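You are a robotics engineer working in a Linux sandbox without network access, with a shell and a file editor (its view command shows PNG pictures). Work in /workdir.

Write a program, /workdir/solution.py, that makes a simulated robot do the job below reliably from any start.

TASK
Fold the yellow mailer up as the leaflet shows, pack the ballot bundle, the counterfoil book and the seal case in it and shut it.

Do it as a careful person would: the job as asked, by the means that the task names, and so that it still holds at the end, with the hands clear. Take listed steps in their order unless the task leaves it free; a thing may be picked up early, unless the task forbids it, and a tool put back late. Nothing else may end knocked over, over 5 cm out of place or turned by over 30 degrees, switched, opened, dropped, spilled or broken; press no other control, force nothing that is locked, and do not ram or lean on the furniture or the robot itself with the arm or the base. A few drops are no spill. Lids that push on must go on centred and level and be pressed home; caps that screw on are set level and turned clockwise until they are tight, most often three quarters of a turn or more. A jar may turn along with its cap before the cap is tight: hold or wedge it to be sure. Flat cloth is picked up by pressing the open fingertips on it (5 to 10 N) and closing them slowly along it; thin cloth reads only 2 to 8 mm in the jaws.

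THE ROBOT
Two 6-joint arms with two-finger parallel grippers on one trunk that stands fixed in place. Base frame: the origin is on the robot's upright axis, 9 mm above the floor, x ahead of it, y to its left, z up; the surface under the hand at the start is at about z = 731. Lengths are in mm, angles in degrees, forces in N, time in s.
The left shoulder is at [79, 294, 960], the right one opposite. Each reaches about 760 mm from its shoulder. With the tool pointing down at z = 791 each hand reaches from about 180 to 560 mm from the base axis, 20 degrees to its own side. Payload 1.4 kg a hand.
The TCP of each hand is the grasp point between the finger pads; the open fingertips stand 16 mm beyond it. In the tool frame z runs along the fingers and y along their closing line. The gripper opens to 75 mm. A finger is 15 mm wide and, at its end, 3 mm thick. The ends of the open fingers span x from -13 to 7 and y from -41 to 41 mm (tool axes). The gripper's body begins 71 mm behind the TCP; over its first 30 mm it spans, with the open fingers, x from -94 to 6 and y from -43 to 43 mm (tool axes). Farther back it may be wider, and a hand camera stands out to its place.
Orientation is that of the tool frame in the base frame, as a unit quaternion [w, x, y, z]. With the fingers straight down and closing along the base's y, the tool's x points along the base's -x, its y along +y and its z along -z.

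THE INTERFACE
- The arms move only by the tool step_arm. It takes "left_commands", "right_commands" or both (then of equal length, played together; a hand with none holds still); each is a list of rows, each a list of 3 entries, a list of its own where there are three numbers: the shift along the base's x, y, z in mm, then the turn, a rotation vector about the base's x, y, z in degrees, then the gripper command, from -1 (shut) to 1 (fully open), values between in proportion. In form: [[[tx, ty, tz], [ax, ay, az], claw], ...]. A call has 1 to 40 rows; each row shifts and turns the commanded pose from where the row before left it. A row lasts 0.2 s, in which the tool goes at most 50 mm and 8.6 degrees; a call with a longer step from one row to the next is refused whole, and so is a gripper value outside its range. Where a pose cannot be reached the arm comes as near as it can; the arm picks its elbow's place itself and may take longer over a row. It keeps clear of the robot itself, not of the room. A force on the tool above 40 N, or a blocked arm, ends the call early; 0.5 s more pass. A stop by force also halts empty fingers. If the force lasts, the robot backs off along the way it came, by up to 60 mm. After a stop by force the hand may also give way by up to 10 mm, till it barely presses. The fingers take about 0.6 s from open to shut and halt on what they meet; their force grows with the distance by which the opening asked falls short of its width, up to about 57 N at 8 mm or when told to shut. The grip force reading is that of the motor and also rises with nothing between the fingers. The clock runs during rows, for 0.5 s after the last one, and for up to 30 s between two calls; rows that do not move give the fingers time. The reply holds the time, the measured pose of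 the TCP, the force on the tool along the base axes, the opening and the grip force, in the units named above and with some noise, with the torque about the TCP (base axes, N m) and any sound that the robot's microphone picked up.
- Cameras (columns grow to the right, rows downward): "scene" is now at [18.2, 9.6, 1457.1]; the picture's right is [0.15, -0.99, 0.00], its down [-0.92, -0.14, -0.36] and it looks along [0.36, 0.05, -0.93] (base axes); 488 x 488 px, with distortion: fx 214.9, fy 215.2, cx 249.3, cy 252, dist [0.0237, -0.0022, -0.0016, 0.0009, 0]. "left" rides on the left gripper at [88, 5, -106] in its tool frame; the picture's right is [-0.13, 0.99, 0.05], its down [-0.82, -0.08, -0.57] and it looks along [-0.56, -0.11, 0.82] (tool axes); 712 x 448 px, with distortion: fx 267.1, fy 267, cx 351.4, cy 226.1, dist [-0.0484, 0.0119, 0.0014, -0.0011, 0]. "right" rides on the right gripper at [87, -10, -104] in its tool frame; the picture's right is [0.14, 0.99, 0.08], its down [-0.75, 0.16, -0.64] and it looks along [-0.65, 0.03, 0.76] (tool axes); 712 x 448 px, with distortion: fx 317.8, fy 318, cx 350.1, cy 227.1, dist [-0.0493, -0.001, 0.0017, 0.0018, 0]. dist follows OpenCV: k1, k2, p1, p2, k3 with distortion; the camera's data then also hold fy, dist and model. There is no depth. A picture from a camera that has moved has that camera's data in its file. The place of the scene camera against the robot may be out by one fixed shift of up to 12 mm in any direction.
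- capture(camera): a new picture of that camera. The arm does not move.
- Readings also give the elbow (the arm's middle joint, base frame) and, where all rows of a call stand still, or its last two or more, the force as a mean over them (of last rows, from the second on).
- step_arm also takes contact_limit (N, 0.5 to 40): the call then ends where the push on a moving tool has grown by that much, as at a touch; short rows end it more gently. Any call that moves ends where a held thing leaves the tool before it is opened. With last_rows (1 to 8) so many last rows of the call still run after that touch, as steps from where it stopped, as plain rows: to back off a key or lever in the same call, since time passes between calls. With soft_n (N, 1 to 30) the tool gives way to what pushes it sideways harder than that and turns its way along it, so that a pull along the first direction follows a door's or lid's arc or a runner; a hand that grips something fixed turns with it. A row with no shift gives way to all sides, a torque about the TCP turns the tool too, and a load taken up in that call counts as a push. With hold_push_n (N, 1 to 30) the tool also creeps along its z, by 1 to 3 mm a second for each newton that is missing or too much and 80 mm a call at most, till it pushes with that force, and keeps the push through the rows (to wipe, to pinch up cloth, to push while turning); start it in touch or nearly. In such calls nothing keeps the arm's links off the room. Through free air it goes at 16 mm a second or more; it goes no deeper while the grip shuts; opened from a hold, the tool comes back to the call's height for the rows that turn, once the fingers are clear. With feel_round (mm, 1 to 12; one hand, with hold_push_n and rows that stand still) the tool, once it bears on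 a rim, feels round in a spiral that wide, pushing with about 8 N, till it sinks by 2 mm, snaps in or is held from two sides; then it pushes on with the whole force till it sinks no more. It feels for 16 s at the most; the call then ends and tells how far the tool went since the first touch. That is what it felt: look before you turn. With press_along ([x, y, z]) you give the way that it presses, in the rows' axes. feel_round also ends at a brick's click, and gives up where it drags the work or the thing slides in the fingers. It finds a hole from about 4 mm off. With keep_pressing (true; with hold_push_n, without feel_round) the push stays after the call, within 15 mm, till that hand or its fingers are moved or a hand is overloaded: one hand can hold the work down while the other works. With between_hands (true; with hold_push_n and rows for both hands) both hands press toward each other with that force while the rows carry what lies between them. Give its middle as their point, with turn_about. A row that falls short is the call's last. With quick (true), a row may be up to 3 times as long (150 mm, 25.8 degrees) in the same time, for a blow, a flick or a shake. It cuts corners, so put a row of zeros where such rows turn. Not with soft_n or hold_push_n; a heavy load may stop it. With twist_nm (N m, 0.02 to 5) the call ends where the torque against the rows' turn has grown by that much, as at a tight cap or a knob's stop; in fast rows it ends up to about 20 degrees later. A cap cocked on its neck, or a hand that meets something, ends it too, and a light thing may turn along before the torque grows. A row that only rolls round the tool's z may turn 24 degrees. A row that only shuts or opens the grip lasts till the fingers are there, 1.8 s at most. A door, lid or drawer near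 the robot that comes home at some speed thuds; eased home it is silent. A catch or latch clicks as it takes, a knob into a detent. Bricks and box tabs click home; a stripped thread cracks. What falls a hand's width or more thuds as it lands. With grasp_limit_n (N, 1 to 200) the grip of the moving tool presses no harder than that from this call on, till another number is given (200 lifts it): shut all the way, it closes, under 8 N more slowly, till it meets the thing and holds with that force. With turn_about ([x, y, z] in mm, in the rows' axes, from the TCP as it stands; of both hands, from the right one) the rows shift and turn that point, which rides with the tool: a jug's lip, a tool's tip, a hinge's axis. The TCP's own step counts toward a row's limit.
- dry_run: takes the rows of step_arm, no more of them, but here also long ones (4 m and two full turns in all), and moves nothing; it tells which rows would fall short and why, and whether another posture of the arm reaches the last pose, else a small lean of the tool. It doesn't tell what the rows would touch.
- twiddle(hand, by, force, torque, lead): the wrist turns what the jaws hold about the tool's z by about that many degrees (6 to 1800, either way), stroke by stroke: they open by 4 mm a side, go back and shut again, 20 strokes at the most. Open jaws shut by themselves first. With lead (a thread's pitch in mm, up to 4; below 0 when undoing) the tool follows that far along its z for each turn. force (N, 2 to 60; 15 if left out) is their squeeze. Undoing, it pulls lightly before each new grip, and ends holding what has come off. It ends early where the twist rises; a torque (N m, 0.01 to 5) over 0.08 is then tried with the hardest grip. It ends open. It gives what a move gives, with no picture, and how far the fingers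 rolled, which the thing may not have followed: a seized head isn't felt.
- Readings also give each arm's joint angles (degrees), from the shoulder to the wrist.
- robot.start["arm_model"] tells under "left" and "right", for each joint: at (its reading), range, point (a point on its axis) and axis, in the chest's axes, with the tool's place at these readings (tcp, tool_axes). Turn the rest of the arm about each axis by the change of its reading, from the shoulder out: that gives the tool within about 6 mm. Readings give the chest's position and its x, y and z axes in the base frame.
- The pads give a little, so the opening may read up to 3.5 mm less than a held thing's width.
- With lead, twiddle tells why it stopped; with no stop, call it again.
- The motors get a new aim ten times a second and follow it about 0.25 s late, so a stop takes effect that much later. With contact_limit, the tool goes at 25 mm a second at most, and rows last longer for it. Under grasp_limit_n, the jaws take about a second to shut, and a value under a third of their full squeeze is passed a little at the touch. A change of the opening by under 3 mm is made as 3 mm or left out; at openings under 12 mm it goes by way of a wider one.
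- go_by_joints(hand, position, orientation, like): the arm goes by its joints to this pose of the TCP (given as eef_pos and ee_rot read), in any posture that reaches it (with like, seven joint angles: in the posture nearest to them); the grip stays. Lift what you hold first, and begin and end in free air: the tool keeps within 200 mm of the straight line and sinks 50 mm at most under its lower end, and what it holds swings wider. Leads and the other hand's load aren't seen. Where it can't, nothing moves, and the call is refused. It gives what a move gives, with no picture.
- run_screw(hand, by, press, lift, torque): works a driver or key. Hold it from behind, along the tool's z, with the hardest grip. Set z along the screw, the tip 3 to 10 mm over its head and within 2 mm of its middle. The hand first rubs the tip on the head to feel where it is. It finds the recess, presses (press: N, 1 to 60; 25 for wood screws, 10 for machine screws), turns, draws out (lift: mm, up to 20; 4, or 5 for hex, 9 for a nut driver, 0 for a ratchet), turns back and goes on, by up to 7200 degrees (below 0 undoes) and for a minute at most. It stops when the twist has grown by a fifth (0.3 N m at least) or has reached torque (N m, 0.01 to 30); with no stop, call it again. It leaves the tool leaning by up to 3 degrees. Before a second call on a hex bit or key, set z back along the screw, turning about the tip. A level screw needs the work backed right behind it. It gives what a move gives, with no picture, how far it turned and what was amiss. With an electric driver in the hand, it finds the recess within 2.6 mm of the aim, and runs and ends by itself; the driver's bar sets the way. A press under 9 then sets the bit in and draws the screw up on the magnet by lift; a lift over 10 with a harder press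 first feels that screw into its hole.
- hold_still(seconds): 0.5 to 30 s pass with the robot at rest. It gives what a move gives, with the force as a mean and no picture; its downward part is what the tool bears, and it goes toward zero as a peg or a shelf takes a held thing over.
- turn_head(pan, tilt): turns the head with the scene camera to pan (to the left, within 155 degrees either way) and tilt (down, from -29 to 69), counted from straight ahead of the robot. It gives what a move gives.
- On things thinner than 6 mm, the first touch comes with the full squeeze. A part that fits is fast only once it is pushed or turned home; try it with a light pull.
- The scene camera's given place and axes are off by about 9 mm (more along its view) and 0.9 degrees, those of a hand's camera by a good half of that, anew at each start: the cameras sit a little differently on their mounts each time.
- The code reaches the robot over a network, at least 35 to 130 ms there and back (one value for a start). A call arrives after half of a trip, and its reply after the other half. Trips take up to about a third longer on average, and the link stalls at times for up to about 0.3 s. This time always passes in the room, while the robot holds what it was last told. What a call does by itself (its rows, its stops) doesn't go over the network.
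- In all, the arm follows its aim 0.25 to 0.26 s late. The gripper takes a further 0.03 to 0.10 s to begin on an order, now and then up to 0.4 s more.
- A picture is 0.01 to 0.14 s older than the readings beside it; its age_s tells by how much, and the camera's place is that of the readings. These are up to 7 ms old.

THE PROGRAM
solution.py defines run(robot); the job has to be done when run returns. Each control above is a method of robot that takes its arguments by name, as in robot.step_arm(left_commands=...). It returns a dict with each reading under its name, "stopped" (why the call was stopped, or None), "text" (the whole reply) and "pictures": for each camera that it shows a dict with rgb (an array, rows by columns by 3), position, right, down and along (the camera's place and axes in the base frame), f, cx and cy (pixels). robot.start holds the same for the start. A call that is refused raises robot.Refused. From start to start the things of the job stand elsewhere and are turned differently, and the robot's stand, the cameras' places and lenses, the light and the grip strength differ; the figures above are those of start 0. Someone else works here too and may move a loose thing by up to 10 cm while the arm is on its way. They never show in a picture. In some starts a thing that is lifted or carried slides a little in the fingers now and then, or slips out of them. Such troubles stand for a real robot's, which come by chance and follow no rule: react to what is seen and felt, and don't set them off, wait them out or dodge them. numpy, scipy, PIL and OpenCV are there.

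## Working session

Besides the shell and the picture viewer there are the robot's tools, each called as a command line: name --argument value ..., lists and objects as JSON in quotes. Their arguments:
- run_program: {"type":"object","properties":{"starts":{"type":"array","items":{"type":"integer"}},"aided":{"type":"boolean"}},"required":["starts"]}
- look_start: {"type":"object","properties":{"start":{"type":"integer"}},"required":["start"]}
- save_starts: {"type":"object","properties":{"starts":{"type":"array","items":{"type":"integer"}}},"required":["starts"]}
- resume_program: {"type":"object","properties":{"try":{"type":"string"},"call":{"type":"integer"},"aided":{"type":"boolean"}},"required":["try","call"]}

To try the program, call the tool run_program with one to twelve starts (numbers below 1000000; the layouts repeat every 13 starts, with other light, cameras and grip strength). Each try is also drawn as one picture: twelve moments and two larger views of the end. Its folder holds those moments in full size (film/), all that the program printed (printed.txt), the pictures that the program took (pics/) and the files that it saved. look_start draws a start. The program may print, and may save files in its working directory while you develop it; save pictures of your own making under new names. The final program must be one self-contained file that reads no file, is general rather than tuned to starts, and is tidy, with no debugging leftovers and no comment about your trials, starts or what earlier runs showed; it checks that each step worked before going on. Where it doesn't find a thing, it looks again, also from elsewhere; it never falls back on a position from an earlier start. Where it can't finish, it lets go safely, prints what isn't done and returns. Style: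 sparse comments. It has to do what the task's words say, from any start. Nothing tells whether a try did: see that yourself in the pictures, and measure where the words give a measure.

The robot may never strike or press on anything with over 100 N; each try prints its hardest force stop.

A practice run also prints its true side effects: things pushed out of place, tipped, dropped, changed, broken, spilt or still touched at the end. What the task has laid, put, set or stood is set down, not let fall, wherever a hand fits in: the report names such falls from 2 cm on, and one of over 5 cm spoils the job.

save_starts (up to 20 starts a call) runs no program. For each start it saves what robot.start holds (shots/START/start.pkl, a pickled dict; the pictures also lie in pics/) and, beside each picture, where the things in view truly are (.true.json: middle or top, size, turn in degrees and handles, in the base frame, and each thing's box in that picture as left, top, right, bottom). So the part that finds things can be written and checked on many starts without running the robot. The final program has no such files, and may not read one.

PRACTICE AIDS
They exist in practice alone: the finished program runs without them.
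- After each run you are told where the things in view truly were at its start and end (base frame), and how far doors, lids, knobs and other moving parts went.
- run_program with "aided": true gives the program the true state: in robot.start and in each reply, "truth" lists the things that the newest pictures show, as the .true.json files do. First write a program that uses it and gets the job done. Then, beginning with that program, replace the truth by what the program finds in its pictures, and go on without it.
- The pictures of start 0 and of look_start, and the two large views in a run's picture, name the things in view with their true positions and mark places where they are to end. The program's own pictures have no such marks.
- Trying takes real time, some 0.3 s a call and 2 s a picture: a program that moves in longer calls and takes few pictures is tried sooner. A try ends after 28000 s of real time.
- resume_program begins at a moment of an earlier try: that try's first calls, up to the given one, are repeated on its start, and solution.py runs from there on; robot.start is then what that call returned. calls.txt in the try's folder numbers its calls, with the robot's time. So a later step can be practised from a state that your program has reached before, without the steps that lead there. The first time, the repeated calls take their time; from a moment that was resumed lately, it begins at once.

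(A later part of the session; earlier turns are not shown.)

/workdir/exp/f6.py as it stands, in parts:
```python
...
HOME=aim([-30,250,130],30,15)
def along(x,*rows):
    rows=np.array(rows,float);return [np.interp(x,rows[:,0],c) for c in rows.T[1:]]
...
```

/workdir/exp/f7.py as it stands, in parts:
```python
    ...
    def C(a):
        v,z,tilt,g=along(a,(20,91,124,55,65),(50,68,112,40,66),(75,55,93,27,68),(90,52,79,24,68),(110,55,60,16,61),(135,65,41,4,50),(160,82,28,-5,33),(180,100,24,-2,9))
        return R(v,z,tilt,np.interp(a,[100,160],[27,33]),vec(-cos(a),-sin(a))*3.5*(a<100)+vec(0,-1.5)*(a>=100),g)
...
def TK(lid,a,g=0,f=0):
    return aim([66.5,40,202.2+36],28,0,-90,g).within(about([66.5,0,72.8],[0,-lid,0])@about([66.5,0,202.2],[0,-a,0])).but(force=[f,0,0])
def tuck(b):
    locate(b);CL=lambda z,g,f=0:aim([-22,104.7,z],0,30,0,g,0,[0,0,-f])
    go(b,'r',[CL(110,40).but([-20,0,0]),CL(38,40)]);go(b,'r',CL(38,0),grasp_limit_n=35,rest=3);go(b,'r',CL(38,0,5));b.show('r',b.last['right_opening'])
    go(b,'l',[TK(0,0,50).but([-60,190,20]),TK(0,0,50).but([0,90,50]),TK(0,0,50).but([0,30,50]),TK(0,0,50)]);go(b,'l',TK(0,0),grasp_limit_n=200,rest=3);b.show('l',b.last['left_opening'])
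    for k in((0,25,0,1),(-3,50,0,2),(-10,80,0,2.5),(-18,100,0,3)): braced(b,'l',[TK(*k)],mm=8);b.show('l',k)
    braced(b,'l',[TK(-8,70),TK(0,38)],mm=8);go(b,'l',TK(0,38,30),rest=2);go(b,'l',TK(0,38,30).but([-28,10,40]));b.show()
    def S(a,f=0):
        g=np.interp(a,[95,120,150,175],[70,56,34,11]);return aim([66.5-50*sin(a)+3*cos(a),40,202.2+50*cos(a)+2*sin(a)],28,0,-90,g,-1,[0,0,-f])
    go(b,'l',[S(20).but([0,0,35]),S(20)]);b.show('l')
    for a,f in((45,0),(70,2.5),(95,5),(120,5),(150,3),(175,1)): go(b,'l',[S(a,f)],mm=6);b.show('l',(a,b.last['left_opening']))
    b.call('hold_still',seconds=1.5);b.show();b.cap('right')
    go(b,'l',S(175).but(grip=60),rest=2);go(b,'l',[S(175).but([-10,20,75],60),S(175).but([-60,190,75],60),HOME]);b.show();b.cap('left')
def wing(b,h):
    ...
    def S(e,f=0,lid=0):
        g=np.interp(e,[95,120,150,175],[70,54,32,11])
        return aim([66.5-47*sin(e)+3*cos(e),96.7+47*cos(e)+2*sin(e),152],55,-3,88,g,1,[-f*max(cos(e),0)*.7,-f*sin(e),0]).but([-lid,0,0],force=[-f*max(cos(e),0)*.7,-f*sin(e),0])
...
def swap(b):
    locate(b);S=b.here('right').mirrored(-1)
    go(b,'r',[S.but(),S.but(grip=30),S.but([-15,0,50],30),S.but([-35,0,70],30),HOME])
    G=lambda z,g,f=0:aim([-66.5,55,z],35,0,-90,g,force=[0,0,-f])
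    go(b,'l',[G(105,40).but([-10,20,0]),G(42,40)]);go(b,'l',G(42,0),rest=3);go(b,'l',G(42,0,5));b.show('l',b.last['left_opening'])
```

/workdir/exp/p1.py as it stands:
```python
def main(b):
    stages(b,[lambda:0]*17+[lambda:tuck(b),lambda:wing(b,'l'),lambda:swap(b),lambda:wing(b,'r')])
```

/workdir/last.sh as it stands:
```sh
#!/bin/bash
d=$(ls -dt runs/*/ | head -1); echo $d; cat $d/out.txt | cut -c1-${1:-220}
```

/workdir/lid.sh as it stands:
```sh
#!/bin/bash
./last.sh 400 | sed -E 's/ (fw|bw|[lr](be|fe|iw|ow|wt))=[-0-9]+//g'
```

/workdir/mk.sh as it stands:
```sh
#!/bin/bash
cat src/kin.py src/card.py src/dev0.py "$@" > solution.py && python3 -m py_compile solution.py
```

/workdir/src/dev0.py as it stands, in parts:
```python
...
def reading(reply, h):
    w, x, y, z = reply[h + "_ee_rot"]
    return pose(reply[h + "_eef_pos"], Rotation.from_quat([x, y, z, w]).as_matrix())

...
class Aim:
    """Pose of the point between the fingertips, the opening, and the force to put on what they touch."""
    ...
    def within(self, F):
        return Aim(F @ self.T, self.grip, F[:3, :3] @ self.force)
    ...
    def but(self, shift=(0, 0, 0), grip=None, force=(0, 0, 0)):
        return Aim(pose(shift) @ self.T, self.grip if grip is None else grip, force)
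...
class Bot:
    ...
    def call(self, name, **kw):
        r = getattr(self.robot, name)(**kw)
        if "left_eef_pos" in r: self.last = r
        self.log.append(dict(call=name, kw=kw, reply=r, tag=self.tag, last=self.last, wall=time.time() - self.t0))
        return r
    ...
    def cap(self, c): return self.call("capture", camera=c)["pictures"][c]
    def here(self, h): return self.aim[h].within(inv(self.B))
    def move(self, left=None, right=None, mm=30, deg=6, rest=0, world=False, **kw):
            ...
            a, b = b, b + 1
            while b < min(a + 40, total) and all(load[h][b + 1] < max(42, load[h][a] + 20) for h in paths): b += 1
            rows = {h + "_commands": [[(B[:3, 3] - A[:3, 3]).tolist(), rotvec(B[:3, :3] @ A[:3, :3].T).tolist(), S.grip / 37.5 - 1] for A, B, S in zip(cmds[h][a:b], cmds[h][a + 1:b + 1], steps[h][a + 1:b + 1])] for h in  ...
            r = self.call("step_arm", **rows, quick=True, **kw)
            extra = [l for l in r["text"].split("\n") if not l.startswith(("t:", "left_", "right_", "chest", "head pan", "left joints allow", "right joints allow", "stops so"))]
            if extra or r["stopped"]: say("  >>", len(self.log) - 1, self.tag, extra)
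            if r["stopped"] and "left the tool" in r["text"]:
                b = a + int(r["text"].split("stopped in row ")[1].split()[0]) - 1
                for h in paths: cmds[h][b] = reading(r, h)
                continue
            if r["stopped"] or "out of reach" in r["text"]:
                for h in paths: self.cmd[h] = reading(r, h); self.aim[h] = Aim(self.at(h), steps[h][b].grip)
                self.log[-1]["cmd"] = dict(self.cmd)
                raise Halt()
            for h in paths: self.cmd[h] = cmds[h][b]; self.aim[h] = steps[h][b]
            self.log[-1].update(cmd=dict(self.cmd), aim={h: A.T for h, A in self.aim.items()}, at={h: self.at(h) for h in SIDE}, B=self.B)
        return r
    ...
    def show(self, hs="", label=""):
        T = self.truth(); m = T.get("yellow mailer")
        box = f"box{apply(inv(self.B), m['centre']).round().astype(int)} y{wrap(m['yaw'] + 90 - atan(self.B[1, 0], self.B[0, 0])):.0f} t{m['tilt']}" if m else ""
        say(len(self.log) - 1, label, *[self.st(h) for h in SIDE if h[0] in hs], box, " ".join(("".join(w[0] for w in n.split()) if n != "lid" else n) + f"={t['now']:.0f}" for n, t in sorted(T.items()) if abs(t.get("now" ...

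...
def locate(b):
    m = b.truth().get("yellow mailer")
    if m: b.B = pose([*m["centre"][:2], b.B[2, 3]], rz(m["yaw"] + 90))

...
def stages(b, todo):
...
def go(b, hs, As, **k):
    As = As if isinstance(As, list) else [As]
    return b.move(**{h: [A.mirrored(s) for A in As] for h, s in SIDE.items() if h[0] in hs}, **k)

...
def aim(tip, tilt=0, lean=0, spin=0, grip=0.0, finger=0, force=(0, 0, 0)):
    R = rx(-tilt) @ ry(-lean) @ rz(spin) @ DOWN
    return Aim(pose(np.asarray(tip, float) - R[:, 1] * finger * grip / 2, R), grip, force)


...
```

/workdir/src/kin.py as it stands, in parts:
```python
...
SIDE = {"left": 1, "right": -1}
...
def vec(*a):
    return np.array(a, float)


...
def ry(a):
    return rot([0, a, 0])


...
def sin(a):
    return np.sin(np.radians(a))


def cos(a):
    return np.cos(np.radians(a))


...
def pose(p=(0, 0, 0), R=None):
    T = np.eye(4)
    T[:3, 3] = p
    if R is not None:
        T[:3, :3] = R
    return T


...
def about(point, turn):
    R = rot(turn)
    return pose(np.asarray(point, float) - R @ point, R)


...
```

View /workdir/tmp/a.png

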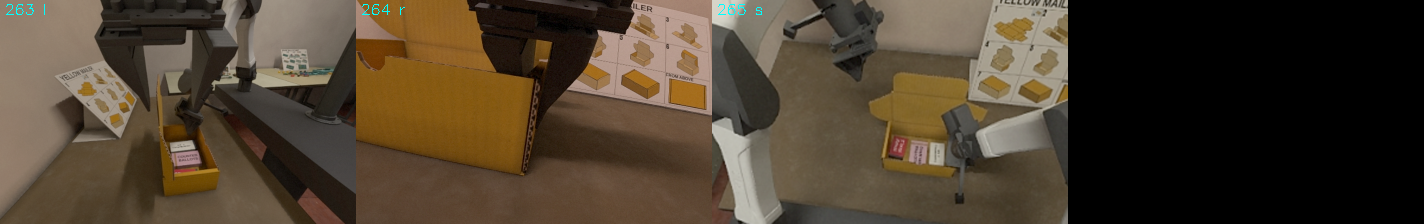

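```bash
cd /workdir && python3 - <<'E'
s=open('exp/f7.py').read()
s=s.replace("202.2+36],28,0","202.2+36],45,0").replace("[TK(0,0,50).but([-60,190,20]),TK(0,0,50).but([0,90,50]),TK(0,0,50).but([0,30,50]),TK(0,0,50)]","[TK(0,0,50).but([-60,190,-20]),TK(0,0,50).but([0,110,0]),TK(0,0,50)]")
s=s.replace("2*sin(a)],28,0,-90","2*sin(a)],np.interp(a,[20,120],[50,30]),0,-90").replace("[S(20).but([0,0,35]),S(20)]","[S(20).but([0,85,0]),S(20)]").replace("TK(0,38,30).but([-28,10,40])","TK(0,38,30).but([0,85,10])")
s=s.replace("[S(175).but([-10,20,75],60),S(175).but([-60,190,75],60),HOME]","[S(175).but([-10,20,65],60),S(175).but([-10,100,65],60),S(175).but([-60,190,60],60),HOME]")
open('exp/f7.py','w').write(s)
E
cat > exp/p0.py <<'E'
def main(b):
    b.B=pose([412,0,732.7]);go(b,'lr',HOME)
    stages(b,[lambda:tuck(b),lambda:wing(b,'l'),lambda:swap(b),lambda:wing(b,'r')])
E
./mk.sh exp/f6.py exp/f7.py exp/p0.py; python3 fake.py | grep -E "reach|plate'|hands|time"; ./mk.sh exp/f6.py exp/f7.py exp/p1.py
```

```text
time 100 calls 61
```

resume_program --try "062_start0" --call 258 --aided true

```text
start 0: the program ran to its end; ended at 643 s after 59 calls; force stops 0; side effects: returns front is still touched; picture: runs/065_start0/film.png
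truly, at the start (base frame, mm): yellow mailer middle [376.0, -17.0, 733.0], turned -98.0 degrees; ballot bundle middle [529.0, 334.0, 739.0], turned 98.0 degrees; yellow mailer inside top [380.0, -18.0, 734.0], turned -98.0 degrees; counterfoil book middle [549.0, -268.0, 739.0], turned 46.0 degrees; seal case middle [283.0, 393.0, 739.0], turned 85.0 degrees; yellow mailer left inner wall middle [406.0, 205.0, 733.0], turned to 0.0 degrees (shut 90.0, open 0.0); yellow mailer left wall top middle [401.0, 166.0, 733.0], turned to 0.0 degrees (shut 90.0, open 0.0); yellow mailer left front ear middle [294.0, 130.0, 733.0], turned to -0.0 degrees (shut 90.0, open 0.0); yellow mailer left outer wall middle [396.0, 126.0, 733.0], turned to 0.0 degrees (shut 90.0, open 0.0); yellow mailer left back ear middle [495.0, 103.0, 733.0], turned to 0.0 degrees (shut 90.0, open 0.0); yellow mailer front wall middle [275.0, -4.0, 733.0], turned to 0.0 degrees (shut 90.0, open 0.0); yellow mailer right inner wall middle [347.0, -240.0, 733.0], turned to 0.0 degrees (shut 90.0, open 0.0); yellow mailer right wall top middle [352.0, -201.0, 733.0], turned to 0.0 degrees (shut 90.0, open 0.0); yellow mailer back wall middle [479.0, -31.0, 733.0], turned to 0.0 degrees (shut 90.0, open 0.0); yellow mailer left lid wing middle [596.0, 79.0, 733.0], turned to 0.0 degrees (shut 90.0, open 0.0); yellow mailer right outer wall middle [357.0, -161.0, 733.0], turned to -0.0 degrees (shut 90.0, open 0.0)
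truly, at the end (base frame, mm): yellow mailer middle [408.0, -9.0, 733.0], turned -94.0 degrees; ballot bundle middle [404.0, -3.0, 742.0], turned 176.0 degrees; yellow mailer inside top [412.0, -9.0, 734.0], turned -94.0 degrees; counterfoil book middle [402.0, -62.0, 742.0], turned -2.0 degrees; seal case middle [423.0, 61.0, 742.0], turned -10.0 degrees; yellow mailer left front ear middle [379.0, 99.0, 768.0], turned to 89.6 degrees (shut 90.0, open 0.0); yellow mailer front wall middle [342.0, -4.0, 769.0], turned to 89.7 degrees (shut 90.0, open 0.0); yellow mailer left inner wall middle [415.0, 92.0, 771.0], turned to 98.7 degrees (shut 90.0, open 0.0); yellow mailer left wall top middle [415.0, 96.0, 806.0], turned to 80.7 degrees (shut 90.0, open 0.0); yellow mailer left outer wall middle [416.0, 100.0, 770.0], turned to 89.7 degrees (shut 90.0, open 0.0); yellow mailer left back ear middle [451.0, 94.0, 768.0], turned to 89.6 degrees (shut 90.0, open 0.0); yellow mailer left lid wing middle [450.0, 84.0, 870.0], turned to 93.6 degrees (shut 90.0, open 0.0); yellow mailer right lid wing middle [461.0, -137.0, 871.0], turned to 2.3 degrees (shut 90.0, open 0.0); yellow mailer back wall middle [474.0, -13.0, 769.0], turned to 90.9 degrees (shut 90.0, open 0.0); yellow mailer right wall top middle [401.0, -114.0, 806.0], turned to 86.1 degrees (shut 90.0, open 0.0); yellow mailer lid middle [471.0, -13.0, 871.0], turned to 1.3 degrees (shut 90.0, open 0.0)
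truly, parts that move: yellow mailer left inner wall turns from 90 (shut) to 0 (open) degrees: 0 at the start, 0 to 98.7 on the way, 98.7 at the end; yellow mailer left wall top turns from 90 (shut) to 0 (open) degrees: 0 at the start, 0 to 80.7 on the way, 80.7 at the end; yellow mailer left front ear turns from 90 (shut) to 0 (open) degrees: -0 at the start, -0 to 89.6 on the way, 89.6 at the end; yellow mailer left outer wall turns from 90 (shut) to 0 (open) degrees: 0 at the start, 0 to 89.7 on the way, 89.7 at the end; yellow mailer left back ear turns from 90 (shut) to 0 (open) degrees: 0 at the start, 0 to 89.6 on the way, 89.6 at the end; yellow mailer front wall turns from 90 (shut) to 0 (open) degrees: 0 at the start, 0 to 91 on the way, 89.7 at the end; yellow mailer right inner wall turns from 90 (shut) to 0 (open) degrees: 0 at the start, 0 to 93.6 on the way, 93.3 at the end; yellow mailer right wall top turns from 90 (shut) to 0 (open) degrees: 0 at the start, 0 to 87.1 on the way, 86.1 at the end
```

```bash
cd /workdir && ./lid.sh; python3 sheet.py 065 3 0.6 259
```

```text
runs/065_start0/
-- 17
261 8.9 r[ -28.5 -107.2   27.2] e[ -6.5  -2.5 -10.8] F[-1  0  6] box[ 0 -3  0] y0 t0 llw=19 rlw=1
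263 2.2 l[ 67.   36.2 236.8] e[ 0.5 -3.8 -1.4] F[-1  1  0] box[ 0 -3  0] y0 t0 llw=19 rlw=1
264 (0, 25, 0, 1) l[ 44.4  38.4 235.1] e[-6.9 -1.6  0.3] F[ 1 -1  3] box[ 0 -3  0] y0 t0 llw=19 lid=5 rlw=1 tf=18
265 (-3, 50, 0, 2) l[ 44.5  39.2 228.4] e[-2.4 -0.8  1.8] F[ 0 -3  0] box[ 0 -3  0] y0 t0 llw=19 lid=1 rlw=1 tf=46
266 (-10, 80, 0, 2.5) l[ 55.5  40.  214.1] e[ 0.4 -0.   1.5] F[-1 -1  1] box[ 0 -3  0] y0 t0 llw=19 lid=-5 rlw=1 tf=78
267 (-18, 100, 0, 3) l[ 69.3  40.7 203.5] e[-1.5  0.7  2.6] F[-4  1  2] box[ 1 -3  0] y0 t0 llw=19 lid=-10 rlw=1 tf=96
270  box[ 1 -3  0] y0 t0 llw=19 lid=2 rlw=1 tf=38
271  l[ 84.2  40.1 245.8] e[-3.   0.1 -4.1] F[-5  1 -2] box[ 1 -3  0] y0 t0 llw=19 lid=2 rlw=1 tf=38
272 (45, 69.6) l[ 68.8  39.9 240.1] e[ 0.5 -0.1  1.2] F[ 4 -1  1] box[ 1 -3  0] y0 t0 llw=19 lid=3 rlw=1 tf=44
273 (70, 69.6) l[ 66.   39.9 233.1] e[10.4 -0.1 11.9] F[3 1 6] box[ 1 -3  0] y0 t0 llw=19 lid=2 rlw=1 tf=53
  >> 274  ['the right forearm leant on something, up to 5 N']
274 (95, 69.8) l[ 48.6  40.1 191.4] e[-2.8  0.1 -8.4] F[ 0 -1  5] box[ 1 -3  0] y0 t0 llw=19 lid=10 rlw=1 tf=98
275 (120, 56.4) l[ 35.4  41.7 168. ] e[-14.3   1.7 -10.9] F[0 0 2] box[ 1 -3  0] y0 t0 llw=19 lid=4 rlw=1 tf=119
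276 (150, 38.2) l[ 36.1  42.1 167.9] e[-19.8   2.1   8. ] F[-1  0 10] box[ 1 -3  2] y0 t2 llw=19 lid=5 rlw=1 tf=132
  >> 277  ['stopped in row 2 (left hand): the held thing left the tool; the commanded pose is now the measured one']
278 (175, 11.3) l[ 65.   37.8 160.7] e[ 0.3 -2.2  8.2] F[-4  0  3] box[-2 -6  0] y-1 t0 llw=19 lid=-1 rlw=1 tf=169
279  box[-2 -6  0] y-1 t0 llw=19 lid=-1 rlw=1 tf=169
282  box[-1 -6  0] y-1 t0 llw=19 lid=-1 rlw=1
284 == mark t=581 box[-1 -6  0] y-1 t0 llw=19 lid=-1 rlw=1
-- 18
286 ((0, 0, 0), 70.1) l[105.1 141.  150. ] e[ 0.6 -0.5 -2. ] F[4 1 0] box[-2 -6  0] y-1 t0 llw=19 lid=-1 rlw=1
287 ((25, 1.2, 15), 70.1) l[ 70.  137.7 149.7] e[ 0.7 -0.2 -2.2] F[3 2 0] box[-2 -6  0] y-1 t0 llw=33 rlw=1
288 ((50, 2.4, 15), 69.8) l[ 51.9 125.8 149.4] e[-0.4 -0.4 -2.6] F[-1  1 -1] box[-3 -5  0] y0 t0 llw=52 rlw=1
289 ((75, 2.7, 8), 70.1) l[ 48.8 107.1 152.2] e[ 0.  -1.5  0.2] F[3 4 0] box[-3 -5  1] y0 t0 llw=73 lid=4 tf=98
290 ((95, 2.8, 0), 70.1) l[ 53.5  89.2 151.9] e[-0.8 -3.2 -0. ] F[-2  1  0] box[-2 -5  1] y-1 t1 llw=94 lid=1 tf=98
291 ((120, 2.8, 0), 54.2) l[ 48.3  69.4 151.9] e[-2.9 -3.9 -0. ] F[ 3  3 -1] box[-1 -4  1] y-1 t1 llw=116 lid=-1 tf=98
292 ((150, 2.8, 0), 32.4) l[ 55.6  54.7 151.6] e[-0.8 -1.3 -0.3] F[-2  1  0] box[-1 -5  1] y-2 t1 llw=142 lid=-1 tf=98
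293 ((175, 2.8, 0), 9.4) l[ 67.   52.5 149.9] e[ 2.1  2.8 -2.1] F[-4  2  1] box[ 0 -7  0] y-2 t0 llw=171 lid=-1 tf=98
294  box[ 0 -7  0] y-2 t0 llw=169 lid=-1 tf=98
296  box[ 0 -7  0] y-2 t0 llw=94 lid=-1 rlw=1
298 == mark t=606 box[ 0 -7  0] y-2 t0 llw=94 lid=-1 rlw=1
-- 19
302 2.2 l[-67.9  56.7  37.3] e[-1.4  1.7 -4.7] F[-1  2  7] box[-1  2  0] y-1 t0 llw=94 lid=-1 rlw=1
303 == mark t=618 box[-1  2  0] y-1 t0 llw=94 lid=-1 rlw=1
-- 20
305 ((0, 0, 0), 70.1) r[ 116.3 -132.5  159.3] e[11.8  9.   7.4] F[ 2  0 -1] box[-1  2  0] y-1 t0 llw=94 lid=-1 rlw=1
306 ((25, 1.2, 15), 70.1) r[  84.4 -129.3  160.6] e[15.2  8.7  8.6] F[ 5 -2 -2] box[-1  2  1] y-1 t1 llw=94 lid=6 rlw=8
307 ((50, 2.4, 15), 69.8) r[  71.  -118.3  163.1] e[18.6  8.  11.2] F[ 2 -1  0] box[-1  1  1] y-1 t1 llw=94 lid=13 rlw=9
308 ((75, 2.7, 8), 69.8) r[  70.2 -100.9  165.4] e[21.4  7.7 13.5] F[ 5 -3  2] box[-1  1  2] y-1 t1 llw=94 lid=16 rlw=11 tf=83
309 ((95, 2.8, 0), 69.8) r[ 74.8 -81.9 167.5] e[20.4 10.5 15.5] F[ 2 -3  1] box[-1  1  1] y-1 t1 llw=94 lid=15 rlw=14 tf=83
310 ((120, 2.8, 0), 53.8) r[ 71.1 -64.7 166.8] e[19.8  8.5 14.8] F[ 3 -3  0] box[-1  1  1] y-1 t1 llw=94 lid=14 rlw=16 tf=83
311 ((150, 2.8, 0), 32.2) r[ 73.7 -47.  163.4] e[17.4  9.  11.4] F[ 0 -2  0] box[-1  1  1] y-1 t1 llw=94 lid=10 rlw=15 tf=83
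312 ((175, 2.8, 0), 11.0) r[ 79.4 -41.6 159.1] e[14.5  8.1  7.1] F[ 0 -2  1] box[-1  1  0] y-1 t0 llw=94 lid=6 rlw=9 tf=83
313  box[-1  1  0] y-1 t0 llw=94 lid=6 rlw=9 tf=83
315  box[-4 -1  0] y-2 t0 llw=94 lid=1 rlw=2
317 == mark t=643 box[-4 -1  0] y-2 t0 llw=94 lid=1 rlw=2
wall 217
runs/065_start0 (538, 1281, 3)
```

View /workdir/tmp/a.png

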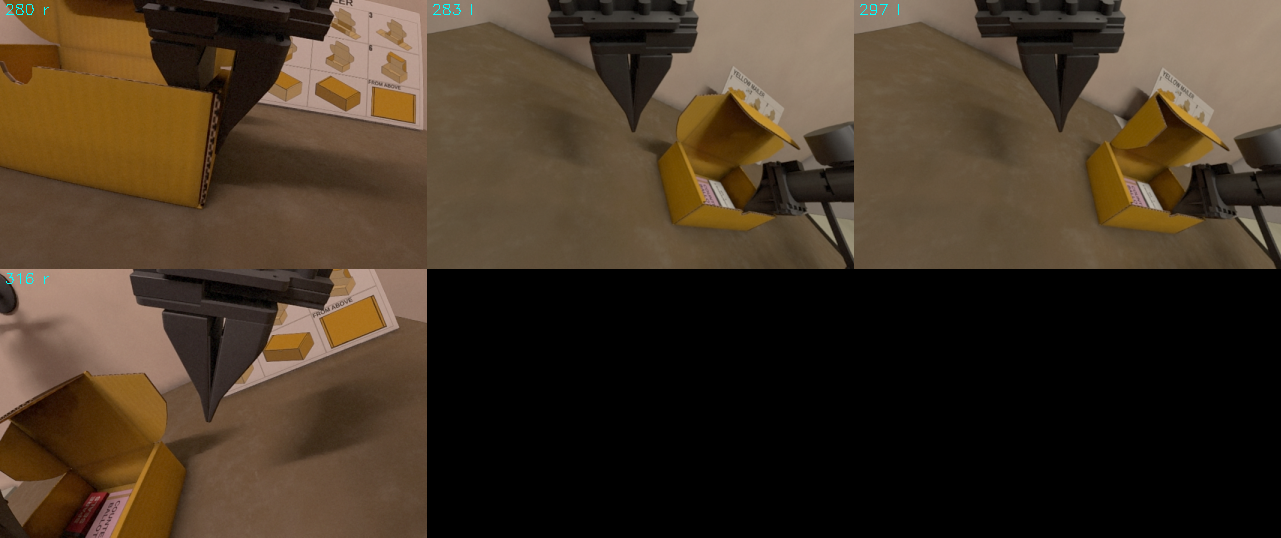

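```bash
cd /workdir && python3 - <<'E'
s=open('src/dev0.py').read()
s=s.replace("""                for h in paths: cmds[h][b] = reading(r, h)
""","""                for h in paths: cmds[h][b] = reading(r, h)
                for h in SIDE: self.cmd[h] = reading(r, h)
""")
open('src/dev0.py','w').write(s)
E
cat >> exp/f7.py <<'E'
def LID(phi,f=0,r=95,lag=3):
    a,n=vec(-cos(phi),0,sin(phi)),vec(sin(phi),0,cos(phi))
    return aim(vec(66.5,55,72.8)+r*a+lag*n,*along(phi,(0,40,0,-90),(40,45,-5,-90),(90,65,-10,-90)),force=[0,0,-f])
E
cat > exp/p1.py <<'E'
def main(b):
    def fix():
        L=pickle.load(open('/workdir/runs/065_start0/log.pkl','rb'));C=L[276]['cmd']['right'];M=reading(L[277]['reply'],'right');S=b.cmd['right']
        b.cmd['right']=pose(S[:3,3]+M[:3,3]-C[:3,3],S[:3,:3]@C[:3,:3].T@M[:3,:3]);go(b,'r',HOME);b.show('r');wing(b,'r')
    def lower():
        locate(b);b.B=b.B
        go(b,'r',[LID(100).but([-60,190,0]),LID(100).but([0,100,0]),LID(100)])
        for p in(80,66): go(b,'r',LID(p,1),mm=8);b.show('r',p)
        S=b.here('left');go(b,'l',[S.but(),S.but(grip=30),S.but([-5,40,50],30),S.but([-50,60,70],0)]);b.show('r')
        for p in(55,45,36): go(b,'r',LID(p,2.5),mm=6);b.show('r',p)
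        b.cap('left')
    stages(b,[lambda:0]*20+[fix,lower])
E
./mk.sh exp/f6.py exp/f7.py exp/p1.py
```

```text
(no output)
```

resume_program --try "065_start0" --call 303 --aided true

```text
start 0: the program ran to its end; ended at 648 s after 19 calls; force stops 0; side effects: returns front is still touched; picture: runs/066_start0/film.png
truly, at the start (base frame, mm): yellow mailer middle [376.0, -17.0, 733.0], turned -98.0 degrees; ballot bundle middle [529.0, 334.0, 739.0], turned 98.0 degrees; yellow mailer inside top [380.0, -18.0, 734.0], turned -98.0 degrees; counterfoil book middle [549.0, -268.0, 739.0], turned 46.0 degrees; seal case middle [283.0, 393.0, 739.0], turned 85.0 degrees; yellow mailer left inner wall middle [406.0, 205.0, 733.0], turned to 0.0 degrees (shut 90.0, open 0.0); yellow mailer left wall top middle [401.0, 166.0, 733.0], turned to 0.0 degrees (shut 90.0, open 0.0); yellow mailer left front ear middle [294.0, 130.0, 733.0], turned to -0.0 degrees (shut 90.0, open 0.0); yellow mailer left outer wall middle [396.0, 126.0, 733.0], turned to 0.0 degrees (shut 90.0, open 0.0); yellow mailer left back ear middle [495.0, 103.0, 733.0], turned to 0.0 degrees (shut 90.0, open 0.0); yellow mailer front wall middle [275.0, -4.0, 733.0], turned to 0.0 degrees (shut 90.0, open 0.0); yellow mailer right inner wall middle [347.0, -240.0, 733.0], turned to 0.0 degrees (shut 90.0, open 0.0); yellow mailer right wall top middle [352.0, -201.0, 733.0], turned to 0.0 degrees (shut 90.0, open 0.0); yellow mailer back wall middle [479.0, -31.0, 733.0], turned to 0.0 degrees (shut 90.0, open 0.0); yellow mailer left lid wing middle [596.0, 79.0, 733.0], turned to 0.0 degrees (shut 90.0, open 0.0); yellow mailer right outer wall middle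 [357.0, -161.0, 733.0], turned to -0.0 degrees (shut 90.0, open 0.0)
truly, at the end (base frame, mm): yellow mailer middle [413.0, -6.0, 733.0], turned -92.0 degrees; ballot bundle middle [408.0, -1.0, 742.0], turned 179.0 degrees; yellow mailer inside top [417.0, -6.0, 734.0], turned -92.0 degrees; counterfoil book middle [408.0, -60.0, 742.0], turned 0.0 degrees; yellow mailer front wall middle [346.0, -4.0, 769.0], turned to 89.7 degrees (shut 90.0, open 0.0); yellow mailer left inner wall middle [416.0, 96.0, 771.0], turned to 98.7 degrees (shut 90.0, open 0.0); yellow mailer left wall top middle [416.0, 99.0, 806.0], turned to 80.7 degrees (shut 90.0, open 0.0); yellow mailer left outer wall middle [416.0, 103.0, 770.0], turned to 89.7 degrees (shut 90.0, open 0.0); yellow mailer left lid wing middle [456.0, 88.0, 872.0], turned to 93.6 degrees (shut 90.0, open 0.0); yellow mailer back wall middle [479.0, -8.0, 769.0], turned to 90.0 degrees (shut 90.0, open 0.0); yellow mailer right lid wing middle [450.0, -102.0, 872.0], turned to 94.2 degrees (shut 90.0, open 0.0); yellow mailer lid middle [481.0, -8.0, 871.0], turned to -1.2 degrees (shut 90.0, open 0.0); yellow mailer right inner wall middle [410.0, -107.0, 770.0], turned to 93.3 degrees (shut 90.0, open 0.0); yellow mailer right wall top middle [410.0, -111.0, 806.0], turned to 86.1 degrees (shut 90.0, open 0.0); yellow mailer right outer wall middle [410.0, -114.0, 770.0], turned to 89.6 degrees (shut 90.0, open 0.0); yellow mailer tuck flap middle [449.0, -7.0, 940.0], turned to 82.6 degrees (shut 90.0, open 0.0)
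truly, parts that move: yellow mailer left inner wall turns from 90 (shut) to 0 (open) degrees: 0 at the start, 0 to 98.7 on the way, 98.7 at the end; yellow mailer left wall top turns from 90 (shut) to 0 (open) degrees: 0 at the start, 0 to 80.7 on the way, 80.7 at the end; yellow mailer left front ear turns from 90 (shut) to 0 (open) degrees: -0 at the start, -0 to 89.6 on the way, 89.6 at the end; yellow mailer left outer wall turns from 90 (shut) to 0 (open) degrees: 0 at the start, 0 to 89.7 on the way, 89.7 at the end; yellow mailer left back ear turns from 90 (shut) to 0 (open) degrees: 0 at the start, 0 to 89.6 on the way, 89.6 at the end; yellow mailer front wall turns from 90 (shut) to 0 (open) degrees: 0 at the start, 0 to 91 on the way, 89.7 at the end; yellow mailer right inner wall turns from 90 (shut) to 0 (open) degrees: 0 at the start, 0 to 93.6 on the way, 93.3 at the end; yellow mailer right wall top turns from 90 (shut) to 0 (open) degrees: 0 at the start, 0 to 87.1 on the way, 86.1 at the end
```

```bash
cd /workdir && ./lid.sh; python3 sheet.py 066 2 0.7 304
```

```text
runs/066_start0/
-- 20
304  r[ -24.8 -249.4  132.9] e[5.2 0.6 2.9] F[-1  2  0] box[-1  2  0] y-1 t0 llw=94 lid=-1 rlw=1
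306 ((0, 0, 0), 70.1) r[ 103.7 -142.   149.8] e[-0.7 -0.5 -2.2] F[ 3 -1 -1] box[-1  2  0] y-1 t0 llw=94 rlw=1
307 ((25, 1.2, 15), 69.8) r[  73.4 -138.4  151.4] e[ 4.1 -0.5 -0.5] F[ 4 -1 -1] box[-1  1  1] y-1 t1 llw=94 lid=9 rlw=12
308 ((50, 2.4, 15), 69.8) r[  58.  -131.4  149.7] e[ 5.7 -5.1 -2.3] F[ 5 -4 -1] box[-2  1  2] y-1 t2 llw=94 rlw=28
309 ((75, 2.7, 8), 70.1) r[  47.3 -107.7  150.7] e[-1.6  0.9 -1.3] F[ 2 -2  0] box[-2  1  0] y-1 t0 llw=94 lid=3 rlw=82 tf=83
310 ((95, 2.8, 0), 70.1) r[ 51.  -89.  149.5] e[-3.3  3.4 -2.4] F[-2 -2  0] box[0 2 0] y0 t0 rlw=103 tf=83
311 ((120, 2.8, 0), 53.8) r[ 47.  -70.  151.9] e[-4.2  3.2 -0.1] F[ 3 -1 -1] box[1 2 0] y0 t0 lid=-2 rlw=121 tf=83
312 ((150, 2.8, 0), 31.9) r[ 55.8 -55.6 151.2] e[-0.5  0.4 -0.8] F[-2 -2  0] box[1 2 0] y0 t0 lid=-1 rlw=147 tf=83
313 ((175, 2.8, 0), 10.6) r[ 64.  -52.4 150.3] e[-1.  -2.7 -1.7] F[-1 -2  0] box[1 2 0] y0 t0 llw=94 lid=1 rlw=171 tf=83
314  box[1 2 0] y0 t0 llw=94 lid=1 rlw=171 tf=83
316  box[1 2 0] y0 t0 llw=94 lid=-1
318 == mark t=644 box[1 2 0] y0 t0 llw=94 lid=-1
-- 21
!! reach 319 right [ -13.7   47.2   72.5  100.4   33.  -130.5] -12
  >> 319  ['right hand out of reach, approached as far as the arm can: row 16 (row 16: joint 4, 6 at its end (1 is at the shoulder); short by 2.0 mm and 4.0 degrees)']
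322 HALT l[-68.1  54.3  37.8] e[-0.7  1.3 -4.2] F[0 1 6] r[  21.6 -246.3  159.3] e[0. 0. 0.] F[-4  1  0] box[0 0 0] y0 t0 llw=94 lid=-1 rlw=94 tf=83
wall 72
runs/066_start0 (628, 996, 3)
```

View /workdir/tmp/a.png

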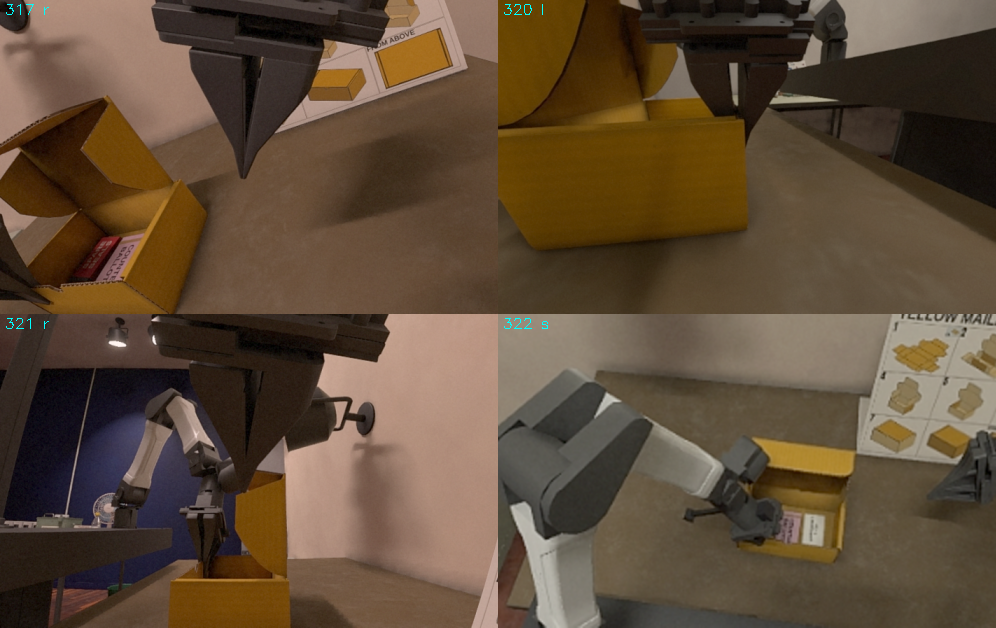

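```bash
cd /workdir && cat >> exp/f7.py <<'E'
def V(d,a,slack,f=0,r=40):
    k=min(d,30);g=(r*sin(a)+3)/cos(k)+slack
    A=aim([66.5-r*sin(a)+1.5*cos(a),40,202.2+r*cos(a)+1.5*sin(a)]).within(about([66.5,0,72.8],[0,-d,0]))
    R=ry(k-d)@aim([0,0,0],35,0,-90).T[:3,:3]
    return Aim(pose(A.T[:3,3]+R[:,1]*g/2,R),g,[0,0,-f])
def LID(phi,f=0,r=85,lag=2):
    a,n=vec(-cos(phi),0,sin(phi)),vec(sin(phi),0,cos(phi))
    return aim(vec(66.5,40,72.8)+r*a+lag*n,40,0,-70,force=[0,0,-f])
def lower(b):
    S=b.here('left');go(b,'l',[S.but(),S.but(grip=30),S.but([-15,40,50],30),S.but([-30,120,70],30),HOME]);locate(b);b.show()
    go(b,'l',[V(0,50,25).but([-60,180,-20]),V(0,50,25).but([0,80,0]),V(0,50,25)]);b.show('l')
    for k in((0,95,15),(10,110,8,1),(20,113,5,2),(30,113,3,2),(30,118,-2,2),(45,118,-2,2.5),(58,118,-2,2.5),(70,118,-2,2.5)):
        go(b,'l',V(*k),mm=6);b.show('l',(k,b.last['left_opening']))
        if k[0] in(20,58,70): b.cap('right')
def shut(b):
    go(b,'r',[LID(20,lag=50).but([0,100,0]),LID(20,lag=30)]);go(b,'r',LID(20,3),mm=6);b.show('r')
    S=b.here('left');go(b,'l',[S.but(grip=S.grip+4),S.but(-60*S.T[:3,2],S.grip+10)],mm=8);b.show('r');go(b,'l',HOME);b.cap('left')
    for p,f in((10,4),(0,4),(0,8),(0,14)): go(b,'r',LID(p,f),mm=5);b.show('r',(p,f))
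    b.cap('left');go(b,'r',[LID(0),LID(0,lag=70)],mm=5);b.show('r');go(b,'r',HOME);b.call('hold_still',seconds=5);b.cap('left')
E
cat > exp/p0.py <<'E'
def main(b):
    b.B=pose([412,0,732.7]);go(b,'lr',HOME);go(b,'l',aim([-66.5,55,42],35,0,-90))
    stages(b,[lambda:lower(b),lambda:shut(b)])
E
cat > exp/p1.py <<'E'
def main(b):
    stages(b,[lambda:0]*21+[lambda:lower(b),lambda:shut(b)])
E
./mk.sh exp/f6.py exp/f7.py exp/p0.py; python3 fake.py | grep -E "reach|plate'|hands|time"; ./mk.sh exp/f6.py exp/f7.py exp/p1.py
```

```text
call 18 {'hands': 11}
call 19 {'hands': 8}
time 58 calls 33
```

resume_program --try "066_start0" --call 318 --aided true

```text
start 0: the program ran to its end; ended at 701 s after 29 calls; force stops 0; side effects: none; picture: runs/067_start0/film.png
truly, at the start (base frame, mm): yellow mailer middle [376.0, -17.0, 733.0], turned -98.0 degrees; ballot bundle middle [529.0, 334.0, 739.0], turned 98.0 degrees; yellow mailer inside top [380.0, -18.0, 734.0], turned -98.0 degrees; counterfoil book middle [549.0, -268.0, 739.0], turned 46.0 degrees; seal case middle [283.0, 393.0, 739.0], turned 85.0 degrees; yellow mailer left inner wall middle [406.0, 205.0, 733.0], turned to 0.0 degrees (shut 90.0, open 0.0); yellow mailer left wall top middle [401.0, 166.0, 733.0], turned to 0.0 degrees (shut 90.0, open 0.0); yellow mailer left front ear middle [294.0, 130.0, 733.0], turned to -0.0 degrees (shut 90.0, open 0.0); yellow mailer left outer wall middle [396.0, 126.0, 733.0], turned to 0.0 degrees (shut 90.0, open 0.0); yellow mailer left back ear middle [495.0, 103.0, 733.0], turned to 0.0 degrees (shut 90.0, open 0.0); yellow mailer front wall middle [275.0, -4.0, 733.0], turned to 0.0 degrees (shut 90.0, open 0.0); yellow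 mailer right inner wall middle [347.0, -240.0, 733.0], turned to 0.0 degrees (shut 90.0, open 0.0); yellow mailer right wall top middle [352.0, -201.0, 733.0], turned to 0.0 degrees (shut 90.0, open 0.0); yellow mailer back wall middle [479.0, -31.0, 733.0], turned to 0.0 degrees (shut 90.0, open 0.0); yellow mailer left lid wing middle [596.0, 79.0, 733.0], turned to 0.0 degrees (shut 90.0, open 0.0); yellow mailer right outer wall middle [357.0, -161.0, 733.0], turned to -0.0 degrees (shut 90.0, open 0.0)
truly, at the end (base frame, mm): yellow mailer middle [412.0, 1.0, 733.0], turned -92.0 degrees; ballot bundle middle [408.0, 5.0, 742.0], turned 178.0 degrees; counterfoil book middle [408.0, -54.0, 742.0], turned 0.0 degrees; seal case middle [424.0, 71.0, 742.0], turned -8.0 degrees; yellow mailer left wall top middle [415.0, 106.0, 806.0], turned to 80.7 degrees (shut 90.0, open 0.0); yellow mailer left lid wing middle [411.0, 96.0, 824.0], turned to 93.6 degrees (shut 90.0, open 0.0); yellow mailer right wall top middle [408.0, -105.0, 806.0], turned to 86.1 degrees (shut 90.0, open 0.0); yellow mailer right lid wing middle [405.0, -94.0, 824.0], turned to 94.1 degrees (shut 90.0, open 0.0); yellow mailer left front ear middle [379.0, 107.0, 768.0], turned to 89.6 degrees (shut 90.0, open 0.0); yellow mailer left outer wall middle [415.0, 109.0, 770.0], turned to 89.7 degrees (shut 90.0, open 0.0); yellow mailer left inner wall middle [415.0, 102.0, 771.0], turned to 98.7 degrees (shut 90.0, open 0.0); yellow mailer right outer wall middle [408.0, -108.0, 770.0], turned to 89.6 degrees (shut 90.0, open 0.0); yellow mailer right front ear middle [371.0, -103.0, 768.0], turned to 89.6 degrees (shut 90.0, open 0.0); yellow mailer right inner wall middle [408.0,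 -101.0, 770.0], turned to 93.3 degrees (shut 90.0, open 0.0); yellow mailer tuck flap middle [358.0, 2.0, 857.0], turned to 97.0 degrees (shut 90.0, open 0.0); yellow mailer lid middle [425.0, 0.0, 846.0], turned to 51.1 degrees (shut 90.0, open 0.0)
truly, parts that move: yellow mailer left inner wall turns from 90 (shut) to 0 (open) degrees: 0 at the start, 0 to 98.7 on the way, 98.7 at the end; yellow mailer left wall top turns from 90 (shut) to 0 (open) degrees: 0 at the start, 0 to 80.7 on the way, 80.7 at the end; yellow mailer left front ear turns from 90 (shut) to 0 (open) degrees: -0 at the start, -0 to 89.6 on the way, 89.6 at the end; yellow mailer left outer wall turns from 90 (shut) to 0 (open) degrees: 0 at the start, 0 to 89.7 on the way, 89.7 at the end; yellow mailer left back ear turns from 90 (shut) to 0 (open) degrees: 0 at the start, 0 to 89.6 on the way, 89.6 at the end; yellow mailer front wall turns from 90 (shut) to 0 (open) degrees: 0 at the start, 0 to 91 on the way, 89.4 at the end; yellow mailer right inner wall turns from 90 (shut) to 0 (open) degrees: 0 at the start, 0 to 93.3 on the way, 93.3 at the end; yellow mailer right wall top turns from 90 (shut) to 0 (open) degrees: 0 at the start, 0 to 86.1 on the way, 86.1 at the end
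```

```bash
cd /workdir && ./lid.sh; python3 sheet.py 067 3 0.6 319
```

```text
runs/067_start0/
-- 21
319  box[0 0 0] y0 t0 llw=94 rlw=94 tf=83
320  l[ 67.8  41.2 227.1] e[ 1.6  1.2 -2. ] F[-5  1 -1] box[0 0 0] y0 t0 llw=94 lid=-1 rlw=94 tf=83
321 ((0, 95, 15), 58.3) l[ 56.   39.6 201.1] e[ 0.6 -0.4  0.9] F[ 3 -1  2] box[0 0 0] y0 t0 llw=94 lid=1 rlw=94 tf=98
322 ((10, 110, 8, 1), 49.4) l[ 34.1  39.7 181. ] e[ 0.8 -0.3 -0.5] F[3 0 2] box[0 0 0] y0 t0 llw=94 lid=5 rlw=94 tf=114
323 ((20, 113, 5, 2), 46.6) l[ 24.5  39.5 170.1] e[ 8.8 -0.5  1.8] F[2 0 2] box[0 0 0] y0 t0 llw=94 lid=10 rlw=94 tf=121
325 ((30, 113, 3, 2), 47.3) l[ 17.   39.1 161.8] e[16.  -0.9  7.9] F[ 3 -1  4] box[-1  0  0] y1 t0 llw=94 lid=14 rlw=94 tf=125
326 ((30, 118, -2, 2), 41.3) l[ 16.6  39.  160.6] e[16.2 -1.   8.9] F[2 0 3] box[-3  0  0] y1 t0 llw=94 lid=15 rlw=94 tf=130
327 ((45, 118, -2, 2.5), 41.3) l[ -5.4  38.6 142.5] e[12.3 -1.4 10.5] F[ 2 -1  4] box[-3  0  0] y1 t0 llw=94 lid=32 rlw=94 tf=132
328 ((58, 118, -2, 2.5), 41.5) l[-20.8  38.2 120.1] e[ 8.1 -1.8  8.6] F[ 0 -1  4] box[-3  0  0] y1 t0 llw=94 lid=48 rlw=94 tf=133
330 ((70, 118, -2, 2.5), 41.5) l[-34.6  38.5  88.7] e[ 0.2 -1.5 -2.1] F[-2  0  4] box[-3  0  0] y1 t0 llw=94 lid=70 rlw=94 tf=130
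332 == mark t=670 box[-3  0  0] y1 t0 llw=94 lid=70 rlw=94 tf=130
-- 22
334  r[-15.5 -44.9  96.7] e[-2.8 -4.9 -7. ] F[0 1 3] box[-3  1  0] y1 t0 llw=94 lid=77 rlw=94 tf=126
335  r[-14.8 -44.4  97. ] e[-2.1 -4.4 -6.7] F[0 0 2] box[-2  1  0] y0 t0 llw=94 lid=77 rlw=94 tf=100
338 (10, 4) r[-16.2 -44.1  89.2] e[ 0.6 -4.1 -0.3] F[ 0 -4 11] box[-2  1  0] y0 t0 llw=94 lid=82 rlw=94 tf=97
339 (0, 4) r[-16.2 -44.2  88.1] e[ 2.3 -4.2 13.3] F[ 0 -6 18] box[-2  1  0] y0 t0 llw=94 lid=82 rlw=94 tf=97
340 (0, 8) r[-16.5 -44.4  87. ] e[ 2.  -4.4 12.2] F[-1 -6 20] box[-2  1  0] y0 t0 llw=94 lid=82 rlw=94 tf=97
341 (0, 14) r[-17.5 -45.1  85.9] e[ 1.  -5.1 11.1] F[-2 -5 25] box[-2  1  0] y0 t0 llw=94 lid=82 rlw=94 tf=97
343  r[-17.7 -39.7 142.2] e[ 0.8  0.3 -0.6] F[ 0  0 -1] box[-1  7  0] y0 t0 llw=94 lid=55 rlw=94 tf=97
347 == mark t=701 box[-1  7  0] y0 t0 llw=94 rlw=94 tf=97
wall 69
runs/067_start0 (538, 1281, 3)
```

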